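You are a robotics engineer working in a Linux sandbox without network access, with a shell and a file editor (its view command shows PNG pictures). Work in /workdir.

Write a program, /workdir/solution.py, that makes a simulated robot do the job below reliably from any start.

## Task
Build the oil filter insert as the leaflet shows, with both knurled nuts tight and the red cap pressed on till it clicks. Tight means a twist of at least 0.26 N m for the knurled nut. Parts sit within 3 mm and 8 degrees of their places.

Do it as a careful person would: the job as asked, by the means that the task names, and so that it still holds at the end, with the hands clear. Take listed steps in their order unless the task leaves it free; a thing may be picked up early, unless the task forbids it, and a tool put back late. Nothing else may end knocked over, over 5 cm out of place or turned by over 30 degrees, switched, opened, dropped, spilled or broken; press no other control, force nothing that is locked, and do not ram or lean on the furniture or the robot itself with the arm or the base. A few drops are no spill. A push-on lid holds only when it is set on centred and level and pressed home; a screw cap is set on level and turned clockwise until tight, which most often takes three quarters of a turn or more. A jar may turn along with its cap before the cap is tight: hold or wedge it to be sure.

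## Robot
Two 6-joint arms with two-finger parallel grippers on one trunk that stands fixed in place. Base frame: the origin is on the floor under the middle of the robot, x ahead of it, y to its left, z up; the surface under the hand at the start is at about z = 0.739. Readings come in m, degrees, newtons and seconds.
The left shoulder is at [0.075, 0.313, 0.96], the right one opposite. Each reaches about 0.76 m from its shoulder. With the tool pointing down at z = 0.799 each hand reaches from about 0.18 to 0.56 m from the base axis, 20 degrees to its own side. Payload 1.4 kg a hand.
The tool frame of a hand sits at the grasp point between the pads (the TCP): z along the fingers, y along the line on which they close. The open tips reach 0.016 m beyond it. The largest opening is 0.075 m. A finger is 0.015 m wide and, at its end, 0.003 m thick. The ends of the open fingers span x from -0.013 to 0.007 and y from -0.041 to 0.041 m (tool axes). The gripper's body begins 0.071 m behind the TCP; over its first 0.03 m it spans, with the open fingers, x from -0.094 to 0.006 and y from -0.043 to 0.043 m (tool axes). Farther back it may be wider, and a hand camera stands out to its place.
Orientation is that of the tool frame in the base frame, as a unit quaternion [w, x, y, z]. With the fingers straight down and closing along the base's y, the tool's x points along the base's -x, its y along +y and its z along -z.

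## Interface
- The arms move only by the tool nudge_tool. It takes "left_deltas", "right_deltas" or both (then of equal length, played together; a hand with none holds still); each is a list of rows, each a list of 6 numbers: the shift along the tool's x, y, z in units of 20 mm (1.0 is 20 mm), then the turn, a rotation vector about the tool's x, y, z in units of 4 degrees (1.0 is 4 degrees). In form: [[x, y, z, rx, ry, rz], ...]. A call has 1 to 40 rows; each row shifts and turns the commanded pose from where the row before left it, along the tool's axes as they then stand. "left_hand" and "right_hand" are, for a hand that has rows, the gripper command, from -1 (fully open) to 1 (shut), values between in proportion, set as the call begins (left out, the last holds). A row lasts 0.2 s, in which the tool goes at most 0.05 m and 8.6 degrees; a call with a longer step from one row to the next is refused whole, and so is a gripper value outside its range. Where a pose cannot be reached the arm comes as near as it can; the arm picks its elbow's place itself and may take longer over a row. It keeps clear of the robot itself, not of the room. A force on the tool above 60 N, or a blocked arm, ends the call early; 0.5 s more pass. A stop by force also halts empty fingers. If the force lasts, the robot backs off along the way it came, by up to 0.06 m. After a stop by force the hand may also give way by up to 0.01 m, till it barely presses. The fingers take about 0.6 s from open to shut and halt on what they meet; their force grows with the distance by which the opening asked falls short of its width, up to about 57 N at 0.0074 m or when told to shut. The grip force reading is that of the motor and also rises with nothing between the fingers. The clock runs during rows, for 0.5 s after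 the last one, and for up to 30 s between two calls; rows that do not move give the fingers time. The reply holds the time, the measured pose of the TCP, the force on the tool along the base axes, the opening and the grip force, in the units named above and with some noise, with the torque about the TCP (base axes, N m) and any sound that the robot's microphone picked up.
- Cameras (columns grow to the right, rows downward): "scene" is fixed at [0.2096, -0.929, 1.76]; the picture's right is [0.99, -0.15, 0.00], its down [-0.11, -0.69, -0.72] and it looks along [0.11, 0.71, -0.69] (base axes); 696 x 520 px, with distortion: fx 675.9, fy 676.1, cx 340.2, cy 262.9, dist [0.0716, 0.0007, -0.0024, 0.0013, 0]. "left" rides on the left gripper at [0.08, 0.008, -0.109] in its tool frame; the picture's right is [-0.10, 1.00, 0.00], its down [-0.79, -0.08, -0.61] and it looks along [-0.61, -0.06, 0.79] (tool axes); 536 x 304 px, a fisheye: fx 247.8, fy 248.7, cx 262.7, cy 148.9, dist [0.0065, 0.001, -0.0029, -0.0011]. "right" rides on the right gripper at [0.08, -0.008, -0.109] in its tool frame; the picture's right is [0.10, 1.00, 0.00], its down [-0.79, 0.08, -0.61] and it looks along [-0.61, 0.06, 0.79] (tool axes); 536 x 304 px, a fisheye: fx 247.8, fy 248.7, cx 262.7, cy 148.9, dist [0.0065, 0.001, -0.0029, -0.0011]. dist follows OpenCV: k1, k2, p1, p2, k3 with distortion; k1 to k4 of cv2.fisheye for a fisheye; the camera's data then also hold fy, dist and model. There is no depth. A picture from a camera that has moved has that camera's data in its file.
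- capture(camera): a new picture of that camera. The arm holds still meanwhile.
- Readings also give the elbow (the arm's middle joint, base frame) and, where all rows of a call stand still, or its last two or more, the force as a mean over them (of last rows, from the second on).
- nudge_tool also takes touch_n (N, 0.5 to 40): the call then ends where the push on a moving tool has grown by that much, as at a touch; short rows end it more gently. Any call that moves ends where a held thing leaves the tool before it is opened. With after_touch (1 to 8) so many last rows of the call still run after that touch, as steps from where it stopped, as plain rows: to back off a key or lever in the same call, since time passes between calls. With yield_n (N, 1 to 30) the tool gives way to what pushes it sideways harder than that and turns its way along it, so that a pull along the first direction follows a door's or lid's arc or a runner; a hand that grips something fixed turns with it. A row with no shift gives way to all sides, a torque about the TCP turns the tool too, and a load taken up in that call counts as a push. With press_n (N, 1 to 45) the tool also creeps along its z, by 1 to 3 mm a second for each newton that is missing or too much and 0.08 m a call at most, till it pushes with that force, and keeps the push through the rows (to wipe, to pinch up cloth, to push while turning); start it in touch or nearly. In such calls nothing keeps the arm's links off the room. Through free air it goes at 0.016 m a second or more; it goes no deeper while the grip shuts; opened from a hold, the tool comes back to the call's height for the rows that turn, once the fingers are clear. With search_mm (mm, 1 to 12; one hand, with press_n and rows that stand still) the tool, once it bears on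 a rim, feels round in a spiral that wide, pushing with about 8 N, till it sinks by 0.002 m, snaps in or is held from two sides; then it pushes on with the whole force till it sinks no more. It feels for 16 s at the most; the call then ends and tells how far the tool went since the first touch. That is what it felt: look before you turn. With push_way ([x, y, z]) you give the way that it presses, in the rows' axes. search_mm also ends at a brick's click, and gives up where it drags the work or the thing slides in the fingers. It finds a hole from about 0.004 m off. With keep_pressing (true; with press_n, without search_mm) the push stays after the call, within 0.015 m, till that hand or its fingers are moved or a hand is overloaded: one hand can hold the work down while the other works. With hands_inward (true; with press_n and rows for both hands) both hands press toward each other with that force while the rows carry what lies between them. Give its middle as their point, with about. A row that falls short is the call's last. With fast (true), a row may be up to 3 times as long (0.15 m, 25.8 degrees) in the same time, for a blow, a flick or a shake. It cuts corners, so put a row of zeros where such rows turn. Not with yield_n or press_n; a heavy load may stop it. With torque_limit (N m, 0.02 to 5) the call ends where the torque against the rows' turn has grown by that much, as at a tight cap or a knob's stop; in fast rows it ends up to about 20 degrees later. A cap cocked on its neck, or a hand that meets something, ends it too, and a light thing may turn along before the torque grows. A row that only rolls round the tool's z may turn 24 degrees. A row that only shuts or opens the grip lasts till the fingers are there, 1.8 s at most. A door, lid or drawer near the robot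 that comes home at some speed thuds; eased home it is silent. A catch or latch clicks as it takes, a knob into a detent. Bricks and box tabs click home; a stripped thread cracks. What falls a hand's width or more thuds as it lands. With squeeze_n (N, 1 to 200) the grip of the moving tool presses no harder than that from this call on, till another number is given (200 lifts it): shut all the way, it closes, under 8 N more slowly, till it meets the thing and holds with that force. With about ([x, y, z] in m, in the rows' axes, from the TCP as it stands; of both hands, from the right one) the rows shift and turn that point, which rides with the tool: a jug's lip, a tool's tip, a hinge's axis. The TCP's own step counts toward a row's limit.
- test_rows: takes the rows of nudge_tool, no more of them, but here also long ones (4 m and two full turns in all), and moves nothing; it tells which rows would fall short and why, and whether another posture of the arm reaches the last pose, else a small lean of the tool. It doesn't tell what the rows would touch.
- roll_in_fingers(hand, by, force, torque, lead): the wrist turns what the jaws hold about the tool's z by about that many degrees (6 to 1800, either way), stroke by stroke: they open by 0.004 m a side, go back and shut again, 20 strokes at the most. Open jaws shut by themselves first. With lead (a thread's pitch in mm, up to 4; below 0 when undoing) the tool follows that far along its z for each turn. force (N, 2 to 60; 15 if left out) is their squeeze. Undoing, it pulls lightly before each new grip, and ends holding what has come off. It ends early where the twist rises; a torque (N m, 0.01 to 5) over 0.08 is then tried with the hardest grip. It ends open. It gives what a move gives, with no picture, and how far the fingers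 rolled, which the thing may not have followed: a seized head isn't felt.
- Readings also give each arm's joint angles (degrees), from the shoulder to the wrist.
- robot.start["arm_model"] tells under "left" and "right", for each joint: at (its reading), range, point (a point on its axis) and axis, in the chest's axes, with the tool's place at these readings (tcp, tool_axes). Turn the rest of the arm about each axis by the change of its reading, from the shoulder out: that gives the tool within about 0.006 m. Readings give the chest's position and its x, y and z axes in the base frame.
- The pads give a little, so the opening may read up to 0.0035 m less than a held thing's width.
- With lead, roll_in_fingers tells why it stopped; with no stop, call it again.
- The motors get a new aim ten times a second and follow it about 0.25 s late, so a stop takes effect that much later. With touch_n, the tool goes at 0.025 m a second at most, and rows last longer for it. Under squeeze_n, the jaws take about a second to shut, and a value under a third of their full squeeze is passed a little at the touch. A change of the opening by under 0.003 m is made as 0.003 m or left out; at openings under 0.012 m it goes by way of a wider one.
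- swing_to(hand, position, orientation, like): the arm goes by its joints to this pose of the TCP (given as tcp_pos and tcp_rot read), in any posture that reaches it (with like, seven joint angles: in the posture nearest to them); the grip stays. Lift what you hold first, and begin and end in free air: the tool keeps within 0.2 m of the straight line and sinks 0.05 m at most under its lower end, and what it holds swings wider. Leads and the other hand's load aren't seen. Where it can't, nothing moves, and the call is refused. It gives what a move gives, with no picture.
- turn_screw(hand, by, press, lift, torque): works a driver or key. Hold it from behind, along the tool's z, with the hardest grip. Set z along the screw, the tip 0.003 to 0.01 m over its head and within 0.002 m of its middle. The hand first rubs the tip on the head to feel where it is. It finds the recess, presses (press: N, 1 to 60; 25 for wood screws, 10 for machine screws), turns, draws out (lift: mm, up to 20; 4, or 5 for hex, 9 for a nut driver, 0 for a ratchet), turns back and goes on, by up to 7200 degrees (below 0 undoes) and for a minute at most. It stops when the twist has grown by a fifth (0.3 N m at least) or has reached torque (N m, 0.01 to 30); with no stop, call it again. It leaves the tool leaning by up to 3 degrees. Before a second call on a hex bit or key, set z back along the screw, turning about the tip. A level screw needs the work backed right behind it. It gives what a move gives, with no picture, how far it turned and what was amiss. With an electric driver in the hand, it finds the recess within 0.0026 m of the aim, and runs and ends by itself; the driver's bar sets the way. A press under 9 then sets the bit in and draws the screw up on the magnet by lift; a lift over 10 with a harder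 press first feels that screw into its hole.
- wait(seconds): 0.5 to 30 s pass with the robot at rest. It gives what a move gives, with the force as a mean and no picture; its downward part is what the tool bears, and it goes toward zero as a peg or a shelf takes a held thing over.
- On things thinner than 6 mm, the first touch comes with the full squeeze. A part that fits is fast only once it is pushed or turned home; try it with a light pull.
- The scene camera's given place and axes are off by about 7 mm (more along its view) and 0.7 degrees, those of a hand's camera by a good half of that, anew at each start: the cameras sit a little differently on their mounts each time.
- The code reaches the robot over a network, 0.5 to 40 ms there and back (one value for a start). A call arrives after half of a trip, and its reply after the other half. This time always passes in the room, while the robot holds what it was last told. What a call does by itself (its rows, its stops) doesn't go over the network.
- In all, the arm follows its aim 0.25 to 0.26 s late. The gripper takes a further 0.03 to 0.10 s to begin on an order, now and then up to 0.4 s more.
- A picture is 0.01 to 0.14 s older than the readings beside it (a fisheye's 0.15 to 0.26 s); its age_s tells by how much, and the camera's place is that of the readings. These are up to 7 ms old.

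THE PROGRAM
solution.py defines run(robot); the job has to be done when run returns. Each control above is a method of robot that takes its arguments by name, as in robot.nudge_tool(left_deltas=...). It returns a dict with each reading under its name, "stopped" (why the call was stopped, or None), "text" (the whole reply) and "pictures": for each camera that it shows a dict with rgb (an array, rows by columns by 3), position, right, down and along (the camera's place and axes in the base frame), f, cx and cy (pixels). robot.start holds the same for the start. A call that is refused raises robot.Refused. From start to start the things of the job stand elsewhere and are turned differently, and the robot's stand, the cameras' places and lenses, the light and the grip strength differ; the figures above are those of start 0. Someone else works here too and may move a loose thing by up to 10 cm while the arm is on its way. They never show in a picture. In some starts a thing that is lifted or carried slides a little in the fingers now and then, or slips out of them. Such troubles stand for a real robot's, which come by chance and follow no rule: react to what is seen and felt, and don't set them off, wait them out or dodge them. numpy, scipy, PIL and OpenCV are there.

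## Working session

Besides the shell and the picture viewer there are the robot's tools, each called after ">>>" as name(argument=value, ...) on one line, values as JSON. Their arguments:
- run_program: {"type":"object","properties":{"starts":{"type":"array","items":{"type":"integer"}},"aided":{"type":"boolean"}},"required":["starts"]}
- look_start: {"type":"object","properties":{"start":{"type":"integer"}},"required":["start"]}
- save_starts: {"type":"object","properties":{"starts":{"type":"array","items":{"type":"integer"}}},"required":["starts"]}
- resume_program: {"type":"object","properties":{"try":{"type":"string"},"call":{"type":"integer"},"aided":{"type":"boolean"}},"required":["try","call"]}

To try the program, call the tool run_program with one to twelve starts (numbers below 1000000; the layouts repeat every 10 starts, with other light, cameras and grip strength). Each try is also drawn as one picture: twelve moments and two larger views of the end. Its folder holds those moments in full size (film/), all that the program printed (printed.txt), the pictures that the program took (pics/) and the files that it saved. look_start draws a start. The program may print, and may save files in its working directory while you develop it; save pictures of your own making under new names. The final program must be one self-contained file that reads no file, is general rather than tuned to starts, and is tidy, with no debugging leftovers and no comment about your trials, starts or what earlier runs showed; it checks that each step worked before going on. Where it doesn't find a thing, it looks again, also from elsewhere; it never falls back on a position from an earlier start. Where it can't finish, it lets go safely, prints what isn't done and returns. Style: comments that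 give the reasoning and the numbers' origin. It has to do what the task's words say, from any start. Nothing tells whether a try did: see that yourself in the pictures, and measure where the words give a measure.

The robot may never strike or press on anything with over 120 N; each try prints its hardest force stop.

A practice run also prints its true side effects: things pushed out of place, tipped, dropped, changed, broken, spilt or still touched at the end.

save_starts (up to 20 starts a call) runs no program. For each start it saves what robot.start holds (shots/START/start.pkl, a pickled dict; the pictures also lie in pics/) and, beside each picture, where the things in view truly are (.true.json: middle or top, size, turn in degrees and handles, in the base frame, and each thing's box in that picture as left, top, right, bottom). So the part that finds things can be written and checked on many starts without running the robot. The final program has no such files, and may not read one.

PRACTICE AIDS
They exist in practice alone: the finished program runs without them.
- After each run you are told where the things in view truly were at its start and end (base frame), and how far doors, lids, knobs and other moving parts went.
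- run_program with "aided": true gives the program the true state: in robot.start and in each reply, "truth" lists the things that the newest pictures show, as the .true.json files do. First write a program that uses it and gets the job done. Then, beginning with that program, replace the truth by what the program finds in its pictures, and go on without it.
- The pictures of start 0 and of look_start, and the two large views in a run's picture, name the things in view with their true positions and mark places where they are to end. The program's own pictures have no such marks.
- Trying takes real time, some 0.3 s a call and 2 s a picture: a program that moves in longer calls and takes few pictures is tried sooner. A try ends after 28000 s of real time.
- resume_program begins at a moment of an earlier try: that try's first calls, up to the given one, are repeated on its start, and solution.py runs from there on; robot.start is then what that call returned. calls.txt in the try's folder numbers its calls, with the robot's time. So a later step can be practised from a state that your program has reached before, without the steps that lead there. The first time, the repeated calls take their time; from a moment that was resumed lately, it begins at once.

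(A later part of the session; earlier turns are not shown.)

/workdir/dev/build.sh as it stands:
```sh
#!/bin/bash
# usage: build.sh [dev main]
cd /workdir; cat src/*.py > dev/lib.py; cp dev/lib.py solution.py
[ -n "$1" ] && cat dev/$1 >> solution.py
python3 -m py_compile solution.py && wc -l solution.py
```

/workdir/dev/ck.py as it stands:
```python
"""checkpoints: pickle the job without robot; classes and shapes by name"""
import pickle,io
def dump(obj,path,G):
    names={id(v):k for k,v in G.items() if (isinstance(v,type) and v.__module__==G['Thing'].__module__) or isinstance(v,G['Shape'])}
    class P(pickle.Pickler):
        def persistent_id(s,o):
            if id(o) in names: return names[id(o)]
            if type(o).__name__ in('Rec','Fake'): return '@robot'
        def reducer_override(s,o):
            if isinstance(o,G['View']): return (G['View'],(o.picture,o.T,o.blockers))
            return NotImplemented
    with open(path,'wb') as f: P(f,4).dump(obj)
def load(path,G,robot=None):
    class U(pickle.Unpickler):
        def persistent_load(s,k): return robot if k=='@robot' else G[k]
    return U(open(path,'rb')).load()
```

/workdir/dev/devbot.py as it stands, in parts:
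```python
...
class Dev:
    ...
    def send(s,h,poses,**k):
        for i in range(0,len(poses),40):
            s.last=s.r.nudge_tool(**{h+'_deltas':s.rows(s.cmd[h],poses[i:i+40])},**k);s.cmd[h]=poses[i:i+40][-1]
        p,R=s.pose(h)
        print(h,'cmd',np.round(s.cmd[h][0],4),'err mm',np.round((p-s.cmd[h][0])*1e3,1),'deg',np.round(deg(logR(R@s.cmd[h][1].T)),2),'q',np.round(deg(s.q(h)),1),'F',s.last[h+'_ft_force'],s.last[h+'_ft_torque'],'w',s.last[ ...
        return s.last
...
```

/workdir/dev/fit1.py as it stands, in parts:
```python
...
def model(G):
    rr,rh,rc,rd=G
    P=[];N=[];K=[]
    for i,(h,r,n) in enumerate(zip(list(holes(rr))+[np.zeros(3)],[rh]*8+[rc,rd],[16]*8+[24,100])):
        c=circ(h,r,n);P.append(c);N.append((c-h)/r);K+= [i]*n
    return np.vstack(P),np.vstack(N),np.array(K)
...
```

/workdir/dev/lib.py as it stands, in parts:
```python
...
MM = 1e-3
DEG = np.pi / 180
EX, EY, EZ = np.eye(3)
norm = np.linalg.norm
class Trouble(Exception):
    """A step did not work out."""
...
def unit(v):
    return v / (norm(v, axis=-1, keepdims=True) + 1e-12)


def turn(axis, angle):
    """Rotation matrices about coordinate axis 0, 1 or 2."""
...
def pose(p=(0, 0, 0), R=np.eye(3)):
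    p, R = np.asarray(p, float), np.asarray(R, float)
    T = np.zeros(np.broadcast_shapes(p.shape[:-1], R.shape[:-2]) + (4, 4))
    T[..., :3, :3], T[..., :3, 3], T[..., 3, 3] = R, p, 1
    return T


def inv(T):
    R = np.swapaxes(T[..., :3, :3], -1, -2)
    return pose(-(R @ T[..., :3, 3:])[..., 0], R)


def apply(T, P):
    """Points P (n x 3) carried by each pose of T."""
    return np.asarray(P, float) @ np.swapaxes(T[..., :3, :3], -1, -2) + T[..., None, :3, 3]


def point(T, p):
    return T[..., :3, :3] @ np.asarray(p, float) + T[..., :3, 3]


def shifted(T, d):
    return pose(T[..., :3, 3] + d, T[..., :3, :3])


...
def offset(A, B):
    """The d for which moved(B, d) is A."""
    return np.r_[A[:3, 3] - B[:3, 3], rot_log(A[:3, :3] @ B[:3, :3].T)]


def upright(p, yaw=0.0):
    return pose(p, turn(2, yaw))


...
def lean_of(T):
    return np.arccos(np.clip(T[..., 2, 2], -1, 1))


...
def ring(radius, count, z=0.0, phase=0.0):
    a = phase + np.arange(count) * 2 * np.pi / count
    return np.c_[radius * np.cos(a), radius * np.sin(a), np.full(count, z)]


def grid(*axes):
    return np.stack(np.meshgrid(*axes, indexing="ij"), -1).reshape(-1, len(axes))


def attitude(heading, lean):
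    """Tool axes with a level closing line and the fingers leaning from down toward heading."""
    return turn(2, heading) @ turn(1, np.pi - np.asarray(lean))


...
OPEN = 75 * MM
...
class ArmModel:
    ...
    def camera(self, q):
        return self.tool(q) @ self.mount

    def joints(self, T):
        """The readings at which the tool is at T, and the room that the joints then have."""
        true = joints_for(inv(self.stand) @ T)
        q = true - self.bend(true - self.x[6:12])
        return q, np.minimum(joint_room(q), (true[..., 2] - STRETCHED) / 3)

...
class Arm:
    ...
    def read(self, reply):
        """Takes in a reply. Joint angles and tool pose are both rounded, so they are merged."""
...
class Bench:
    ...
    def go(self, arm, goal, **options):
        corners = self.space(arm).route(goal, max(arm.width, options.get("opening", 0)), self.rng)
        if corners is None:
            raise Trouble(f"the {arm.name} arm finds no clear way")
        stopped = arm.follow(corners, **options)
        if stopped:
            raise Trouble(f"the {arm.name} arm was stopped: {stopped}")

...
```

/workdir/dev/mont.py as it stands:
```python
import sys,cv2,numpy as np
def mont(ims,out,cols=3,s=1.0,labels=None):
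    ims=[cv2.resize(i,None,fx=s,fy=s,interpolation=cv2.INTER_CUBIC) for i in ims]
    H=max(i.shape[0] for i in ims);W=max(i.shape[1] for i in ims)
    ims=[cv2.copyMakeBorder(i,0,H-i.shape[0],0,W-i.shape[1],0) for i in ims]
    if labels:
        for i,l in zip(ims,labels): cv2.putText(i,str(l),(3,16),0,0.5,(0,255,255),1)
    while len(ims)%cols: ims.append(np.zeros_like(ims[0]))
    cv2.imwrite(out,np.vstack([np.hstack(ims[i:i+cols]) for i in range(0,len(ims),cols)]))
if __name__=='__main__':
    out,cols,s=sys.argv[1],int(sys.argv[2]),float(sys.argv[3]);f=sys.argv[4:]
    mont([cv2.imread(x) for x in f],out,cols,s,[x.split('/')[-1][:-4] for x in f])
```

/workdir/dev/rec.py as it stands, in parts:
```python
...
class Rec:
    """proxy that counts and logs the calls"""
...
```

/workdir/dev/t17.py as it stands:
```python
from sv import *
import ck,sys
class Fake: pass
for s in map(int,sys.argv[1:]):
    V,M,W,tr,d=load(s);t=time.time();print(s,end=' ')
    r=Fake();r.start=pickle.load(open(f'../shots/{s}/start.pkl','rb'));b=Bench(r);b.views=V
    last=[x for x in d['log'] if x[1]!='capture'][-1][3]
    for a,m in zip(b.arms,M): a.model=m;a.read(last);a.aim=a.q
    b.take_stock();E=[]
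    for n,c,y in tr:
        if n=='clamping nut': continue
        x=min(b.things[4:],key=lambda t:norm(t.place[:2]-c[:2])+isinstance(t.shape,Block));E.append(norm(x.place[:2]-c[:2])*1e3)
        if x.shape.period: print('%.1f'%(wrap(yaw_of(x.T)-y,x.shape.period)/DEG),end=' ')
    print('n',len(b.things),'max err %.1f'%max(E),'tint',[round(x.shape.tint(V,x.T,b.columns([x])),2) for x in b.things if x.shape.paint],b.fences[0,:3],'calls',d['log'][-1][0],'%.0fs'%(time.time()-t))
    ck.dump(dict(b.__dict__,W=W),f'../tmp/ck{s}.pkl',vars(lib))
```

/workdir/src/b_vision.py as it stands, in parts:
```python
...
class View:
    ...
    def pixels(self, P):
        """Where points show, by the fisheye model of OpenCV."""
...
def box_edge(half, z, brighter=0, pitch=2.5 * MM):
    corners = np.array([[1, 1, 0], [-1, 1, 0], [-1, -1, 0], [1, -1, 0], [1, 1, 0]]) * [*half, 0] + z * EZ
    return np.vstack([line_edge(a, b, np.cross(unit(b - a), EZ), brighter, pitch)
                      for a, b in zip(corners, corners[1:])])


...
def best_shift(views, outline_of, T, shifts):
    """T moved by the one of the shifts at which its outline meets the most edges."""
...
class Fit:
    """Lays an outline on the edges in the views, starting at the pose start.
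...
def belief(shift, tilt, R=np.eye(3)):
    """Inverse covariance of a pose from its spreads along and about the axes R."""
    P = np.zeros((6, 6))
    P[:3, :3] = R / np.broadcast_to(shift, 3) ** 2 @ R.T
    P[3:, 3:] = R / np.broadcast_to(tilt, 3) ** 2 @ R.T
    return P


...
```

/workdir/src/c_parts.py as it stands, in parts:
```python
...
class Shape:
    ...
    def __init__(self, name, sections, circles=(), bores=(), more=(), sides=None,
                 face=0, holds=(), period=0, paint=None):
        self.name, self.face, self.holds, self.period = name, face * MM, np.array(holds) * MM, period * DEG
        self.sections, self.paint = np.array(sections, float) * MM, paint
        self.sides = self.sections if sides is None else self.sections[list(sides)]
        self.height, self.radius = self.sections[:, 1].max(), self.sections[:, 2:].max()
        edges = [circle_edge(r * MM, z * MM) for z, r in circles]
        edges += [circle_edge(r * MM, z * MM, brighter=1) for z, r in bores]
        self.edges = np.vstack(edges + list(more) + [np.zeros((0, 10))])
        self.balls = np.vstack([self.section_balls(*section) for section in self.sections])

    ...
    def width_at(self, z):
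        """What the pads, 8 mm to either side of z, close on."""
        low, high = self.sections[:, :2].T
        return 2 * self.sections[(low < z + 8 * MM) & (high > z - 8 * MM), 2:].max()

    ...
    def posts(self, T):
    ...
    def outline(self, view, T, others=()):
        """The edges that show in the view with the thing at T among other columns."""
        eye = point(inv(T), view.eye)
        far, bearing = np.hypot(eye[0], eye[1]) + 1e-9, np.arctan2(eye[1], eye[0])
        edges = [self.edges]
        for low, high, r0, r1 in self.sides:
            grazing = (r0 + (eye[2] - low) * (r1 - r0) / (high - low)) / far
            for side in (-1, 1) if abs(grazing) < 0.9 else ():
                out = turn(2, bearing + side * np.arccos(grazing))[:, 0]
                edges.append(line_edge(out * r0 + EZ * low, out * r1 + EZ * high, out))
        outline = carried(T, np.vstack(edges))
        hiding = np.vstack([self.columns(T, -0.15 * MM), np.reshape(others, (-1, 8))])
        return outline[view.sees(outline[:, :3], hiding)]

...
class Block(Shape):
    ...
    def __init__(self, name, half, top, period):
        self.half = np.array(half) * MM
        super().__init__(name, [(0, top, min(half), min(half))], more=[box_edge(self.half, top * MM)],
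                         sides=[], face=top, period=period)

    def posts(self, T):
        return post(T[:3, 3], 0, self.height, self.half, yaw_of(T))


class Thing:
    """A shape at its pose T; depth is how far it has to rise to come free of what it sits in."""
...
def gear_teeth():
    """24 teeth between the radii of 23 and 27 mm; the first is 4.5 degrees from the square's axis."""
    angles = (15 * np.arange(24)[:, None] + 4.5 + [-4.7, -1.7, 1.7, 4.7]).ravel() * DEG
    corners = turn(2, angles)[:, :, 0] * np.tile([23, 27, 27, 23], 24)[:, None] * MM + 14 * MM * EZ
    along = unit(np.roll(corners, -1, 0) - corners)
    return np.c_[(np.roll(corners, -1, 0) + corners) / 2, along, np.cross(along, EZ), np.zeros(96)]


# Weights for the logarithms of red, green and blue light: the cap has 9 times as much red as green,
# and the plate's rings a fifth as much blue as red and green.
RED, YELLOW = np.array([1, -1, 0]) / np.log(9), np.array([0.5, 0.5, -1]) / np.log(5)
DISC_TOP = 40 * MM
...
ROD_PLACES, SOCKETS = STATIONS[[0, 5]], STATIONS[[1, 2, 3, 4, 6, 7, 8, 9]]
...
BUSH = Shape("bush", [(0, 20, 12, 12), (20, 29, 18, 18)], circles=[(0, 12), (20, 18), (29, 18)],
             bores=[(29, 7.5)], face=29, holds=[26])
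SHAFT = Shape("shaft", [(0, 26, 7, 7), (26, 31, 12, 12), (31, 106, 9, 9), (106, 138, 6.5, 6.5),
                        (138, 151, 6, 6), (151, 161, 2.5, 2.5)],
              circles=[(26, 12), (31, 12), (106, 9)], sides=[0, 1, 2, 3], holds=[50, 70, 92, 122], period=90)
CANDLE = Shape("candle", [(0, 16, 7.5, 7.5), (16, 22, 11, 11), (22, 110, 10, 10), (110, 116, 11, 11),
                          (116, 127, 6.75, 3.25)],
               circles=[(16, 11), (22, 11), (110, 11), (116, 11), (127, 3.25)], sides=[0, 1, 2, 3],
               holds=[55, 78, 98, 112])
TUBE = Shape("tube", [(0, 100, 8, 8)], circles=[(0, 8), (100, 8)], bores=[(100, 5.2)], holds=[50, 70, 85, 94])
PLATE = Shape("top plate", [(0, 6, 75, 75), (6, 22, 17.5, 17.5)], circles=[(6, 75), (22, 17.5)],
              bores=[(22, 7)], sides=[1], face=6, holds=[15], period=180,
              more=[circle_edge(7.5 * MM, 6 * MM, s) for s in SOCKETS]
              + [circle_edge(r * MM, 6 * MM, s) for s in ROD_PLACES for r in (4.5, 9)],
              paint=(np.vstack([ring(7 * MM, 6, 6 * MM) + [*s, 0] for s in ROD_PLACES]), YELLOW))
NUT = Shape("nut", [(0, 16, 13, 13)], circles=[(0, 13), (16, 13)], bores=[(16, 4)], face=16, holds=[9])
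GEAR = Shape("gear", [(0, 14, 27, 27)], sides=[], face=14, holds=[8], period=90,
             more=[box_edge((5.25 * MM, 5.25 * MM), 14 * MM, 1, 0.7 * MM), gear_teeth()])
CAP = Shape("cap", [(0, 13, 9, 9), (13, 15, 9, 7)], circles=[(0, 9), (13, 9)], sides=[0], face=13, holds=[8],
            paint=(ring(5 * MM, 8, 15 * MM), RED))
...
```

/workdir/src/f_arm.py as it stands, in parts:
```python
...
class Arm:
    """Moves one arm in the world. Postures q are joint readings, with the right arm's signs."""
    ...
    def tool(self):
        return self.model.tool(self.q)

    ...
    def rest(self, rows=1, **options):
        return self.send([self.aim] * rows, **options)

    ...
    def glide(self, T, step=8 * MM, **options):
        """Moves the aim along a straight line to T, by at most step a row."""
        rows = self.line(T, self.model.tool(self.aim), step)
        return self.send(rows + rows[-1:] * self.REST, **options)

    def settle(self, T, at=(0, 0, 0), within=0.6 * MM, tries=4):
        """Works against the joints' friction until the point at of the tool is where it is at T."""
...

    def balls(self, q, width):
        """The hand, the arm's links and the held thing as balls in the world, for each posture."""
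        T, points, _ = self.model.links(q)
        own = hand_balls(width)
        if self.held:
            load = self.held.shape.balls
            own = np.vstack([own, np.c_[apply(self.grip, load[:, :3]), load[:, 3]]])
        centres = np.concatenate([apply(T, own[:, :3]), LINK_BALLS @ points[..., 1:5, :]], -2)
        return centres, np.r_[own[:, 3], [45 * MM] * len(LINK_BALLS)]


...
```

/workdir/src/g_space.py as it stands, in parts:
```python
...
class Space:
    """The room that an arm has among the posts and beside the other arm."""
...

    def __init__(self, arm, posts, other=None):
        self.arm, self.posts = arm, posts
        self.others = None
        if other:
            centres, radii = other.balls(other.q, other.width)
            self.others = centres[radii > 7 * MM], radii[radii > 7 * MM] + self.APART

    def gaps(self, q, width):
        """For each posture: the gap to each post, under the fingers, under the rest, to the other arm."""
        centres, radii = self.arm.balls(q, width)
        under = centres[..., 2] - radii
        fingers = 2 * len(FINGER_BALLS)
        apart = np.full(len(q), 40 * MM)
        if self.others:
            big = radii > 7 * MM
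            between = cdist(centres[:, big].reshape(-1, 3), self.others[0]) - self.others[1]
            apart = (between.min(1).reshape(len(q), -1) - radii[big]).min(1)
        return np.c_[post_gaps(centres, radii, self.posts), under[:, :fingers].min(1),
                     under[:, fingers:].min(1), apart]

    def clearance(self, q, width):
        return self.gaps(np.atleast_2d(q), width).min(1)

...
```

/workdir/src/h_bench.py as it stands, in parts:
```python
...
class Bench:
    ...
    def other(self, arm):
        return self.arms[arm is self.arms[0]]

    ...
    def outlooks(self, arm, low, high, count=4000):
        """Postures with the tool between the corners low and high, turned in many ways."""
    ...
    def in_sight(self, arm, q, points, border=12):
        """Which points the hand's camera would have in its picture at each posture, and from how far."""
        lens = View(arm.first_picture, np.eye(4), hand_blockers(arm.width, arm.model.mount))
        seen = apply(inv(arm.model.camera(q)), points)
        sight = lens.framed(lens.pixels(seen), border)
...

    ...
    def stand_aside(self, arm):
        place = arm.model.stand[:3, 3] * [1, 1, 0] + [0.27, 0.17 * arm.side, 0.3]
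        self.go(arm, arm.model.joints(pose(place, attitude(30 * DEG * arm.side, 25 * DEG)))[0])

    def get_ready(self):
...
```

```bash
cd /workdir; python3 - <<'E'
s=open('src/c_parts.py').read()
s=s.replace("rings a fifth as much","rings a third as much").replace("np.log(5)","np.log(3)").replace("has 9 times","has 7 times").replace("np.log(9)","np.log(7)")
s=s.replace("period=0, paint=None):","period=0, paint=None, close_up=None):")
s=s.replace('''        self.balls = np.vstack([self.section''','''        self.close_up = self.edges if close_up is None else np.vstack(close_up)
        self.balls = np.vstack([self.section''')
s=s.replace("        edges = [self.edges]\n","        edges = [self.close_up if norm(eye) < 0.27 else self.edges]\n")
s=s.replace('''sides=[], face=14, holds=[8], period=90,
             more=[box_edge((5.25 * MM, 5.25 * MM), 14 * MM, 1, 0.7 * MM), gear_teeth()])''','''circles=[(14, 25)], sides=[], face=14, holds=[8], period=90,
             more=[GEAR_HOLE], close_up=[GEAR_HOLE, gear_teeth()])''').replace('GEAR = Shape','GEAR_HOLE = box_edge((5.25 * MM, 5.25 * MM), 14 * MM, 1, 0.8 * MM)\nGEAR = Shape')
open('src/c_parts.py','w').write(s)
E
cat > src/i_plan.py <<'E'


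# ---------------------------------------------------------------- choosing grasps
# A grasp is given by the height along the part, the lean from its axis, and the spin about it.

LEANS, SPINS = np.arange(0, 66, 5) * DEG, np.arange(48) * 7.5 * DEG
WIDE, NARROW = 6.5 * MM, 4 * MM  # gap between each open finger and the part: on taking, on letting go


def grasp_poses(shape):
    """Tool poses in the part's frame (holds x leans x spins)."""
    poses = []
    for hold in shape.holds:
        # Near its top, a part is taken by the middle of the finger's tip; lower down, by the whole pad.
        ahead = 8 * MM if hold > shape.height - 16 * MM else 2 * MM
        floor = max(high for _, high, *radii in [(0, 0, 1), *shape.sections]
                    if high < hold and max(radii) > shape.width_at(hold) / 2 + WIDE)
        tip = (16 * MM - ahead) * np.cos(LEANS) + 5 * MM * np.sin(LEANS)
        height = np.maximum(hold, floor + tip + 2.5 * MM)
        poses.append(pose(height[:, None, None] * EZ, attitude(SPINS, LEANS[:, None])) @ pose([MM, 0, -ahead]))
    return np.array(poses)


def discomfort(gaps, room):
    """0 with 6 mm to spare all round and 10 degrees at each joint; about 1 for each that is used up."""
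    cost = (np.clip(1 - gaps / (6 * MM), 0, None) ** 2).sum(-1) + np.clip(1 - room / (10 * DEG), 0, None) ** 2
    return np.where((gaps.min(-1) > 0.5 * MM) & (room > 0), cost, np.inf)


def rate_poses(space, tools, rise, opening):
    """The cost of each tool pose, from which the tool also has to go straight up by rise."""
    q, room = space.arm.model.joints(tools)
    room = np.minimum(room, space.arm.model.joints(shifted(tools, rise * EZ))[1])
    cost = np.full(room.shape, np.inf)
    if (room > 0).any():
        q = q[room > 0]
        # The wrist is calibrated best about its middle.
        twist = 0.04 * ((q[:, 4] - np.pi / 2) ** 2 + q[:, 5] ** 2)
        cost[room > 0] = discomfort(space.gaps(q, opening), room[room > 0]) + twist
    return cost


def rate_grasps(space, thing, gap):
    """The cost of each grasp on a thing where it is, or where it is to go."""
    shape = thing.shape
    space = space.beside(thing)
    return np.array([rate_poses(space, thing.T @ tools, thing.depth + FREE, shape.width_at(hold) + 2 * gap)
                     for hold, tools in zip(shape.holds, grasp_poses(shape))])


FREE = 8 * MM  # how far above its seat's mouth a part begins and ends its way


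def best_grasp(shape, taking, leaving):
    """The cost and the index of the grasp that suits both taking and leaving a part best."""
    alike = round(2 * np.pi / shape.period) if shape.period else len(SPINS)
    leaving = np.tile(leaving.reshape(*leaving.shape[:2], alike, -1).min(2), alike)
    # A steep camera tells places best, and a low hold gives the part's foot a short lever.
    cost = taking + leaving + 0.3 * (LEANS[:, None] - 20 * DEG) ** 2 + 1.5 * shape.holds[:, None, None]
    return cost.min(), np.unravel_index(cost.argmin(), cost.shape)
E
python3 - <<'E'
s=open('/workdir/src/g_space.py').read()
s=s.replace("        self.arm, self.posts = arm, posts\n","        self.arm, self.posts, self.other = arm, posts, other\n")
s=s.replace('''    def gaps(self, q, width):''','''    def beside(self, thing):
        return Space(self.arm, np.vstack([self.posts, thing.shape.posts(thing.T)]), self.other)

    def gaps(self, q, width):''')
open('/workdir/src/g_space.py','w').write(s)
E
dev/build.sh; cd dev; (python3 t17.py 0 1 2 3 4 & python3 t17.py 5 6 7 8 9; wait) | cut -c1-50
cat >> sv.py <<'E'
import ck
def bench(s,cls=None,path=None):
    cls=cls or Bench;b=cls.__new__(cls);b.__dict__=ck.load(path or f'/workdir/tmp/ck{s}.pkl',vars(lib));return b
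E
cat > t18.py <<'E'
from sv import *
S=lambda sh,p,z,d:Thing(sh,upright([*p,z*MM]),d*MM)
seats=[S(BUSH,(0,0),20,20),S(SHAFT,(0,0),23,26)]+[S(CANDLE,p,24,16) for p in sorted(SOCKETS.tolist(),key=lambda p:-p[0])]+[S(TUBE,p,40,122) for p in ROD_PLACES]+[S(PLATE,(0,0),140,44)]+[S(NUT,p,146,16) for p in ROD_PLACES]+[S(GEAR,(0,0),162,22),S(CAP,(0,0),176,8)]
for s in range(10):
    b=bench(s);t=time.time();print(s,(point(inv(b.W),[0,0,0])*1e3).round(),end=' ');done=[]
    for seat in seats:
        best=(np.inf,)
        for arm in b.arms:
            lv=rate_grasps(b.space(arm),seat,NARROW)
            for th in b.things:
                if th.shape is seat.shape and th not in done:
                    c,i=best_grasp(th.shape,rate_grasps(b.space(arm,[th]),th,WIDE),lv)
                    if c<=best[0]: best=(c,i,arm,th)
        c,i,arm,th=best;th.T=seat.T;done.append(th)
        print('%s:%s%d/%d=%.1f'%(th.shape.name[:3],arm.name[0],i[0],i[1]*5,c),end=' ')
    print('%.0fs'%(time.time()-t))
E
python3 t18.py
```

```text
1258 solution.py
0 0.6 -89.9 0.6 n 24 max err 1.2 tint [np.float64(
1 -0.2 -89.9 -6.1 n 24 max err 2.1 tint [np.float6
2 0.3 -89.7 0.3 n 24 max err 2.0 tint [np.float64(
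3 -0.2 89.8 1.7 n 24 max err 2.5 tint [np.float64(
4 -0.3 89.6 0.5 n 24 max err 1.7 tint [np.float64(
5 0.0 89.6 2.1 n 24 max err 1.3 tint [np.float64(0
6 0.6 89.9 0.4 n 24 max err 1.6 tint [np.float64(1
7 -0.2 -89.5 2.3 n 24 max err 1.5 tint [np.float64
8 0.1 -89.5 -0.1 n 24 max err 1.4 tint [np.float64
9 0.4 89.8 -1.0 n 24 max err 1.4 tint [np.float64(
0 [474.  51. 740.] bus:r0/0=inf sha:l2/25=0.3 can:l3/25=0.3 can:l3/30=0.3 can:l3/20=0.3 can:r3/30=0.3 can:l3/20=0.3 can:l3/20=0.3 can:r3/20=0.3 can:r3/20=0.3 tub:l2/20=0.2 tub:l2/35=0.3 top:r0/35=0.8 nut:l0/20=0.8 nut:r0/30=0.9 gea:l0/20=0.5 cap:l0/20=0.9 9s
1 [587.  -0. 736.] bus:r0/0=inf sha:l2/40=0.3 can:l3/50=0.4 can:r3/50=0.5 can:l3/40=0.4 can:r3/40=0.3 can:l3/30=0.3 can:r3/30=0.3 can:l3/25=0.3 can:l3/30=0.3 tub:l3/50=0.3 tub:l3/55=0.4 top:r0/45=0.9 nut:l0/35=0.7 nut:r0/35=0.8 gea:r0/45=0.3 cap:l0/45=1.0 7s
2 [564.  68. 736.] bus:r0/0=inf sha:l2/30=0.3 can:l3/40=0.3 can:r3/55=0.4 can:l3/35=0.3 can:r3/45=0.4 can:l3/20=0.3 can:l3/30=0.3 can:l3/20=0.3 can:r3/30=0.3 tub:l2/40=0.3 tub:l3/45=0.3 top:r0/50=1.0 nut:l0/30=0.7 nut:r0/40=1.0 gea:l0/35=0.5 cap:l0/35=0.9 7s
3 [471. 142. 735.] bus:r0/0=inf sha:l2/25=0.3 can:l3/20=0.3 can:l3/20=0.3 can:l3/20=0.3 can:l3/20=0.3 can:l3/20=0.3 can:r3/25=0.3 can:l3/30=0.3 can:r3/25=0.3 tub:l2/20=0.2 tub:l2/25=0.2 top:r0/40=0.9 nut:l0/20=0.7 nut:r0/30=0.8 gea:l0/20=0.3 cap:l0/20=0.8 9s
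4 [477.  -5. 736.] bus:r0/0=inf sha:l2/25=0.3 can:l3/30=0.3 can:r3/30=0.3 can:l3/25=0.3 can:r3/20=0.3 can:l3/20=0.3 can:r3/20=0.3 can:r3/20=0.3 can:l3/20=0.3 tub:l2/25=0.3 tub:l2/40=0.3 top:r0/25=0.8 nut:l0/20=0.8 nut:r0/15=0.7 gea:l0/25=0.5 cap:r0/25=0.8 10s
5 [540.  17. 741.] bus:r0/0=inf sha:l2/30=0.3 can:l3/35=0.3 can:r3/40=0.3 can:l3/30=0.3 can:r3/35=0.3 can:l3/20=0.3 can:r3/20=0.3 can:r3/25=0.3 can:r3/20=0.3 tub:l2/35=0.3 tub:l3/45=0.3 top:r0/40=0.9 nut:l0/25=0.8 nut:r0/30=0.9 gea:l0/30=0.4 cap:l0/30=0.9 9s
6 [571. -12. 741.] bus:r0/0=inf sha:l1/45=0.3 can:l3/50=0.4 can:r3/45=0.4 can:l3/40=0.3 can:r3/35=0.3 can:l3/30=0.3 can:r3/25=0.3 can:l3/30=0.3 can:l3/35=0.3 tub:l2/45=0.3 tub:l3/55=0.4 top:r0/40=0.9 nut:l0/35=0.9 nut:r0/30=0.8 gea:r0/40=0.5 cap:l0/45=1.0 8s
7 [523.  93. 746.] bus:r0/0=inf sha:l2/25=0.3 can:l3/30=0.3 can:l3/35=0.3 can:l3/25=0.3 can:r3/40=0.3 can:l3/20=0.3 can:r3/30=0.3 can:l3/30=0.3 can:r3/30=0.3 tub:l2/25=0.3 tub:l2/40=0.3 top:r0/50=1.0 nut:l0/20=0.7 nut:l0/30=0.8 gea:l0/35=0.5 cap:l0/25=0.8 8s
8 [510.   2. 739.] bus:r0/0=inf sha:l2/25=0.3 can:l3/35=0.3 can:r3/35=0.3 can:l3/30=0.3 can:r3/25=0.3 can:l3/20=0.3 can:r3/20=0.3 can:l3/20=0.3 can:r3/20=0.3 tub:l2/35=0.3 tub:l3/45=0.3 top:r0/30=0.9 nut:r0/35=0.7 nut:r0/20=0.7 gea:r0/30=0.4 cap:r0/30=0.9 9s
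9 [561. -41. 743.] bus:r0/0=inf sha:l1/45=0.3 can:l3/50=0.4 can:r3/45=0.4 can:l3/40=0.3 can:r3/35=0.3 can:r3/30=0.3 can:l3/40=0.3 can:l3/30=0.3 can:l3/35=0.3 tub:l2/45=0.3 tub:l3/60=0.7 top:r0/35=0.9 nut:l0/35=0.9 nut:r0/30=1.0 gea:r0/35=0.5 cap:r0/40=1.0 8s
```

```bash
cd /workdir; python3 - <<'E'
s=open('src/c_parts.py').read()
s=s.replace("face=0, holds=(), period=0,","face=0, holds=(), floor=0, period=0,")
s=s.replace("        self.sections, self.paint = np.array(sections, float) * MM, paint\n","        self.sections, self.floor, self.paint = np.array(sections, float) * MM, floor * MM, paint\n")
s=s.replace("face=29, holds=[26])","face=29, holds=[25], floor=20)").replace("holds=[15], period=180","holds=[15], floor=6, period=180")
open('src/c_parts.py','w').write(s)
s=open('src/i_plan.py').read()
a=s.index("        floor = max(high");b=s.index("        tip = (16")
s=s[:a]+s[b:]
s=s.replace("np.maximum(hold, floor + tip","np.maximum(hold, shape.floor + tip")
s+='''

def way_out(space, T, opening):
    """A pose straight behind or above T at which the open fingers are well clear of everything."""
    start = space.clearance(space.arm.model.joints(T)[0], opening)[0]
    lengths, options = np.arange(5, 101, 5) * MM, []
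    for up, back in ((1, 0), (1, 1), (0, 1), (-0.4, 1)):
        poses = shifted(T, lengths[:, None] * unit(up * EZ - back * T[:3, 2]))
        q, room = space.arm.model.joints(poses)
        gaps = space.clearance(q, opening)
        open_way = np.logical_and.accumulate((room > 0) & (gaps > min(start, 4 * MM) - MM))
        merit = np.minimum(gaps, 15 * MM) - 0.1 * abs(lengths - 45 * MM) + 0.01 * np.minimum(room, 5 * DEG)
        options += zip(merit[open_way], poses[open_way])
    if not options:
        raise Trouble("the hand has no way out")
    return max(options, key=lambda option: option[0])[1]
'''
open('src/i_plan.py','w').write(s)
E
cat > src/j_job.py <<'E'


# ---------------------------------------------------------------- the job

class Job(Bench):
    def clear_way_for(self, arm):
        self.stand_aside(self.other(arm))

    def plan(self, things, seat):
        """The arm, the one of the things and the grasp that serve best for this seat."""
        options = []
        for arm in self.arms:
            leaving = rate_grasps(Space(arm, self.posts(arm)), seat, NARROW)
            for thing in things:
                taking = rate_grasps(Space(arm, self.posts(arm, [thing])), thing, WIDE)
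                options.append((*best_grasp(seat.shape, taking, leaving), arm, thing))
        cost, index, arm, thing = min(options, key=lambda option: option[0])
        if cost == np.inf:
            raise Trouble(f"no hand can bring the {seat.shape.name} to its place")
        return arm, thing, grasp_poses(seat.shape)[index], seat.shape.width_at(seat.shape.holds[index[0]])

    def measure(self, thing, view, spread):
        shape, columns = thing.shape, self.columns([thing])
        outline = lambda v, T: shape.outline(v, T, columns)
        side = np.arange(-4, 4.1, 0.5) * MM
        start, _ = best_shift([view], outline, thing.T, grid(side, side, [0.0]))
        return Fit([view], outline, thing.T, belief([spread, spread, 0.5 * MM], [2e-3, 2e-3, 5 * DEG if shape.period else 1e-4]),
                   start, (3, 2, 1.5, 1.5))

    def take(self, arm, thing, grasp, width):
        opening = width + 2 * WIDE
        self.clear_way_for(arm)
        near = way_out(self.space(arm), thing.T @ grasp, opening)
        self.go(arm, arm.model.joints(near)[0], opening=opening)
        fit = self.measure(thing, arm.look(), 1.2 * MM)
        thing.T = fit.T
        arm.glide(thing.T @ grasp)
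        arm.settle(thing.T @ grasp, within=MM)
        arm.rest(6, opening=0)
        if abs(arm.width - width) > 5 * MM:
            raise Trouble(f"the fingers missed the {thing.shape.name}")
        arm.held, arm.grip = thing, inv(arm.tool) @ thing.T
        arm.glide(shifted(arm.tool, (thing.depth + FREE + 3 * MM) * EZ), 4 * MM)

    def in_hand(self, arm, view):
        thing, columns = arm.held, self.columns([arm.held])
        pivot = pose(point(inv(arm.grip), [0, 0, 0]))
        outline = lambda v, T: thing.shape.outline(v, T @ inv(pivot), columns)
        prior = belief([MM, 0.7 * MM, MM], np.array([0.7, 2, 0.7]) * DEG, arm.tool[:3, :3])
        fit = Fit([view], outline, arm.tool @ arm.grip @ pivot, prior)
        arm.grip = inv(arm.tool) @ fit.T @ inv(pivot)
        return fit

    def bring(self, arm, seat):
        shape = seat.shape
        spins = np.arange(0, 2 * np.pi - 1e-6, shape.period or 5 * DEG)
        goals = seat.T @ pose(R=turn(2, spins))
        cost = rate_poses(Space(arm, self.posts(arm), loaded=False), goals @ inv(arm.grip), seat.depth + FREE,
                          arm.width + 2 * NARROW)
        if cost.min() == np.inf:
            raise Trouble(f"the {shape.name} is held so that it cannot be set in")
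        goal = goals[cost.argmin()]
        self.go(arm, arm.model.joints(shifted(goal, (seat.depth + FREE) * EZ) @ inv(arm.grip))[0])
        return goal
E
python3 - <<'E'
s=open('/workdir/src/g_space.py').read()
s=s.replace("def __init__(self, arm, posts, other=None):\n        self.arm, self.posts, self.other = arm, posts, other","def __init__(self, arm, posts, other=None, loaded=True):\n        self.arm, self.posts, self.other, self.loaded = arm, posts, other, loaded")
s=s.replace("centres, radii = self.arm.balls(q, width)","centres, radii = self.arm.balls(q, width, self.loaded)")
s=s.replace("thing.shape.posts(thing.T)]), self.other)","thing.shape.posts(thing.T)]), self.other, False)")
open('/workdir/src/g_space.py','w').write(s)
s=open('/workdir/src/f_arm.py').read()
s=s.replace("def balls(self, q, width):","def balls(self, q, width, loaded=True):").replace("        if self.held:\n","        if self.held and loaded:\n")
open('/workdir/src/f_arm.py','w').write(s)
s=open('/workdir/src/h_bench.py').read()
s=s.replace('''        self.go(arm, arm.model.joints(pose(place, attitude(30 * DEG * arm.side, 25 * DEG)))[0])
''','''        goal = arm.model.joints(pose(place, attitude(30 * DEG * arm.side, 25 * DEG)))[0]
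        if abs(goal - arm.q).max() > 3 * DEG:
            self.go(arm, goal)
''')
open('/workdir/src/h_bench.py','w').write(s)
E
cat > dev/common.py <<'E'

import sys,pickle,time; sys.path.insert(0,'/workdir/dev')
import ck
from rec import Rec
np.set_printoptions(precision=1,suppress=True,linewidth=200)
SC=np.r_[[1e3]*3,[1/DEG]*3]
def restore(robot,path):
    robot=Rec(robot);b=Job.__new__(Job);b.__dict__=ck.load(path,globals(),robot)
    for a in b.arms: a.read(robot.start)
    return robot,b
def seat_of(sh,p,z,d): return Thing(sh,upright([*p,z*MM]),d*MM)
E
cat > dev/main_close.py <<'E'
def run(robot):
    robot,b=restore(robot,'/workdir/tmp/ck0.pkl');shots=[]
    look=Arm.look
    def l2(a):
        v=look(a);shots.append(dict(tag=tag,arm=a.name,view=v,tool=a.tool,width=a.width,things=[(t.shape,next((x.tool@x.grip for x in b.arms if x.held is t),t.T)) for t in b.things],k=b.things.index(th)));return v
    Arm.look=l2
    try:
      for sh in (BUSH,SHAFT,TUBE,CANDLE,CAP,NUT,GEAR,PLATE):
        th=[t for t in b.things if t.shape is sh][0];home=Thing(sh,th.T,th.depth)
        b.things.remove(th);arm,th,g,w=b.plan([th],home);b.things.append(th);o=b.other(arm)
        tag='pre';T0=th.T;b.take(arm,th,g,w);home.T=th.T
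        print(sh.name,arm.name,'relook',offset(th.T,T0)*SC,'grip',offset(inv(arm.grip),g)*SC,'w %.1f'%(arm.width*1e3),arm.reply[arm.name+'_finger_force'])
        tag='lift';arm.look();back=arm.aim
        for k,(lean,els) in enumerate(((lean_of(g@pose(R=turn(0,np.pi))),(0,)),(80*DEG,(-55,)))):
            H=pose([-.1,arm.side*.06,.34],attitude(-arm.side*(30,60)[k]*DEG,lean));q,room=arm.model.joints(H)
            if room<0: H[0,3]-=.03;H[2,3]-=.03;q,room=arm.model.joints(H)
            try: b.go(arm,q)
            except Trouble as e: print(e);continue
            T=arm.tool@arm.grip;c=point(T,[0,0,sh.height/2*(k==0)])
            Q=b.outlooks(o,c-[.25,.25,.15],c+[.1,.25,.12],60000);e=apply(inv(T),o.model.camera(Q)[:,:3,3])-[0,0,sh.height/2*(k==0)]
            cost=abs(np.arcsin(e[:,2]/norm(e,axis=1))-els[0]*DEG)*.3+abs(norm(e,axis=1)-.14);Q=Q[np.argsort(cost)[:1500]]
            Q=Q[b.in_sight(o,Q,apply(T,np.vstack([ring(sh.radius,4),ring(sh.radius,4,sh.height)])))[0].all(1)]
            C,R=arm.balls(arm.q,arm.width);Q=[x for x in Q[b.space(o).clearance(Q,OPEN)>.015] if (cdist(o.balls(x,OPEN)[0],C)-R).min()>.03]
            if not len(Q): print('no outlook');continue
            b.go(o,Q[0],opening=OPEN);tag='side';o.look();b.stand_aside(o)
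        if sh is TUBE:
            b.go(arm,arm.model.joints(shifted(arm.model.tool(back),[-.05,.03,0]))[0]);tag='peg';arm.look()
        b.go(arm,back);up=shifted(home.T,(home.depth+3*MM)*EZ)@inv(arm.grip);arm.glide(up);arm.settle(up,arm.grip[:3,3]);print('  settled',offset(arm.tool@arm.grip,up@arm.grip)*SC,end=' ')
        arm.glide(shifted(arm.model.tool(arm.aim),-min(home.depth+6*MM,15*MM)*EZ),2*MM);d=offset(arm.tool@arm.grip,home.T);print('down',d*SC,arm.reply[arm.name+'_ft_force'],end=' ')
        if d[2]<home.depth-4*MM: arm.glide(shifted(home.T,-3*MM*EZ)@inv(arm.grip),3*MM);print('home',offset(arm.tool@arm.grip,home.T)*SC,end='')
        print();arm.rest(4,opening=w+2*WIDE);arm.held=None;th.T=home.T;arm.glide(way_out(b.space(arm),arm.tool,arm.opening))
    finally: ck.dump(dict(shots=shots,log=robot.log),'shots.pkl',globals())
E
sed -i 's#cat dev/$1 >>#cat dev/common.py dev/$1 >>#' dev/build.sh; dev/build.sh main_close.py; tail -3 runs/009_start0/calls.txt
```

```text
1381 solution.py
98 206.4 s wait
99 206.4 s capture
100 213.0 s nudge_tool
```

>>> resume_program(try="009_start0", call=100, aided=true)

```text
start 0: the program ran to its end; ended at 734 s after 205 calls; force stops 0; side effects: none; picture: runs/010_start0/film.png
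truly, at the start (base frame, m): filter candle middle [0.41, 0.287, 0.811], turned -86.0 degrees; filter candle middle [0.465, 0.291, 0.811], turned -86.0 degrees; filter candle middle [0.414, 0.231, 0.811], turned -86.0 degrees; filter candle middle [0.47, 0.235, 0.811], turned -86.0 degrees; filter candle middle [0.38, -0.123, 0.811], turned -89.0 degrees; filter candle middle [0.436, -0.122, 0.811], turned -89.0 degrees; filter candle middle [0.381, -0.179, 0.811], turned -89.0 degrees; filter candle middle [0.437, -0.178, 0.811], turned -89.0 degrees; distance tube middle [0.312, 0.464, 0.821], turned -84.0 degrees; distance tube middle [0.324, 0.348, 0.821], turned -84.0 degrees; bronze bush middle [0.312, 0.239, 0.754], turned -147.0 degrees; drive shaft middle [0.318, 0.406, 0.826], turned -84.0 degrees; top plate middle [0.48, -0.3, 0.75], turned -93.0 degrees; gear wheel middle [0.312, 0.013, 0.746], turned 176.0 degrees; retaining cap middle [0.409, 0.397, 0.747], turned -70.0 degrees; knurled nut middle [0.315, -0.076, 0.747], turned -8.0 degrees
truly, at the end (base frame, m): filter candle middle [0.41, 0.287, 0.811], turned -86.0 degrees; filter candle middle [0.465, 0.291, 0.811], turned -86.0 degrees; filter candle middle [0.414, 0.231, 0.811], turned -86.0 degrees; filter candle middle [0.47, 0.235, 0.811], turned -86.0 degrees; filter candle middle [0.403, -0.129, 0.811], turned -75.0 degrees; filter candle middle [0.462, -0.082, 0.779], turned -6.0 degrees; filter candle middle [0.401, -0.184, 0.811], turned -42.0 degrees; filter candle middle [0.457, -0.187, 0.811], turned -127.0 degrees; distance tube middle [0.312, 0.464, 0.821], turned -84.0 degrees; distance tube middle [0.325, 0.348, 0.821], turned -97.0 degrees; drive shaft middle [0.318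, 0.405, 0.826], turned -81.0 degrees; top plate middle [0.493, -0.282, 0.762], turned -92.0 degrees; gear wheel middle [0.362, 0.016, 0.746], turned 173.0 degrees; retaining cap middle [0.41, 0.396, 0.747], turned -70.0 degrees; knurled nut middle [0.314, -0.076, 0.747], turned -7.0 degrees; knurled nut middle [0.631, -0.142, 0.747], turned 146.0 degrees
bush left relook [-0.2 -0.  -0.3 -0.   0.  -0. ] grip [ 0.6 -0.3 -0.6  0.2 -0.   0. ] w 34.0 56.8
the left arm finds no clear way
  settled [ 0.1 -0.5 -0.2  0.1  0.   0.1] down [ 1.4 -0.8 -0.3 -0.  -0.2 -0. ] [-0.2, 0.3, 3.0] 
shaft left relook [-0.   0.   0.2  0.  -0.1  0. ] grip [-0.9 -0.3 -1.  -0.   0.5 -0.1] w 17.2 56.4
no outlook
  settled [-1.  -0.3 -0.3  0.   0.1 -0. ] down [ 2.3  0.6 16.4  0.2 -0.3 -0.1] [0.2, -0.6, -0.8] home [ 3.4 -0.2  1.4  0.1 -0.1 -0.1]
tube left relook [ 0.1 -1.1  0.3 -0.   0.   0. ] grip [ 0.7  0.7 -0.5  0.1  0.1  0.2] w 14.2 57.0
  settled [ 0.1 -0.  -0.5 -0.  -0.  -0.2] down [ 1.   0.3 29.6  0.1 -0.2 -0.2] [0.1, 0.5, 0.1] home [ 2.1  0.  18.9  0.3 -0.2 -0.3]
candle right relook [ 0.2  1.1  0.9 -0.1 -0.  -0. ] grip [-0.6  0.7 -1.4  0.1 -0.   0.3] w 20.5 56.5
  settled [ 0.   0.3 -0.7 -0.   0.1  0. ] down [ 3.6  1.   4.6  0.1 -0.3 -0. ] [0.0, -0.3, 0.9] home [ 3.8  0.5  0.5  0.2 -0.6 -0.1]
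cap left relook [ 0.   0.2  0.   0.   0.  -0. ] grip [0.1 0.2 0.8 0.  0.1 0.2] w 16.8 57.1
the left arm finds no clear way
the left arm finds no clear way
  settled [-1.  -0.2 -1.   0.1  0.2 -0.1] down [ 0.9 -0.2 -0.   0.1 -0.2 -0.1] [-0.2, 1.3, 1.1] 
nut right relook [ 1.6  2.1 -0.4 -0.   0.   0. ] grip [ 0.  -0.6 -1.6 -0.2  0.1 -0.3] w 24.4 57.7
  settled [-1.5 -0.6 -1.1 -0.1  0.1 -0. ] down [-0.7 -0.3 -0.2  0.1 -0.  -0.1] [-0.6, -0.7, 2.1] 
gear left relook [ 0.5 -0.1  0.1 -0.  -0.  -0.5] grip [ 0.5  0.5  0.4 -0.1 -0.2 -0.1] w 52.8 57.4
the left arm was stopped: stopped in row 7 (left hand): the held thing left the tool; the commanded pose is now the measured one
  settled [-1.  -0.2 -1.1  0.1  0.1  0.1] down [ 0.2 -1.9 -0.7 -0.2 -0.1  0.1] [0.1, 0.7, 0.4] 
top plate right relook [ 1.2  1.4 -0.3 -0.1  0.1  0. ] grip [ 0.6  0.  -0.5 -0.  -0.1  0. ] w 35.3 56.6
no outlook
  settled [14.7 17.  12.8  5.5 -2.4  1.7] down [15.4 17.4 14.3  5.5 -2.4  1.8] [-2.2, -2.1, 5.6]
```

View /workdir/runs/010_start0/film.png

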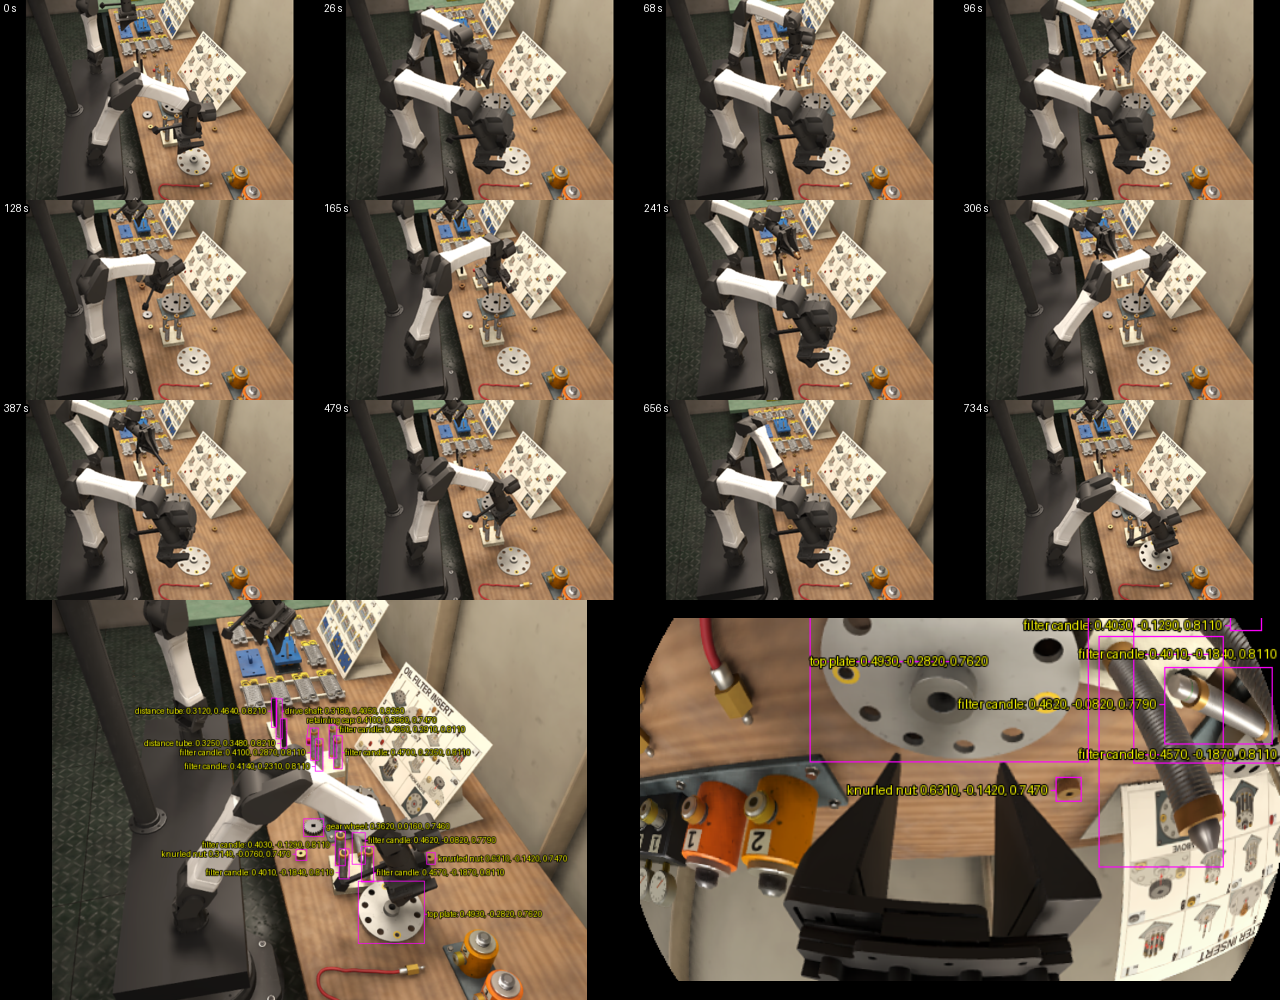

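```bash
cd /workdir/dev; cat > t19.py <<'E'
from sv import *
d=ck.load('../runs/010_start0/shots.pkl',vars(lib));ims=[];L=[]
for s in d['shots']:
    sh,T=s['things'][s['k']];v=s['view'];im=v.picture['rgb'][...,::-1].copy()
    for u in v.pixels(sh.outline(v,T)[::2,:3]): cv2.circle(im,tuple((u*8).round().astype(int).tolist()),4,(0,255,0),-1,cv2.LINE_AA,3)
    ims.append(im[:,100:440]);L.append('%d %s %s'%(len(L),sh.name,s['tag']))
mont(ims,'../tmp/m.png',6,.95,L)
E
python3 t19.py
```

```text
(no output)
```

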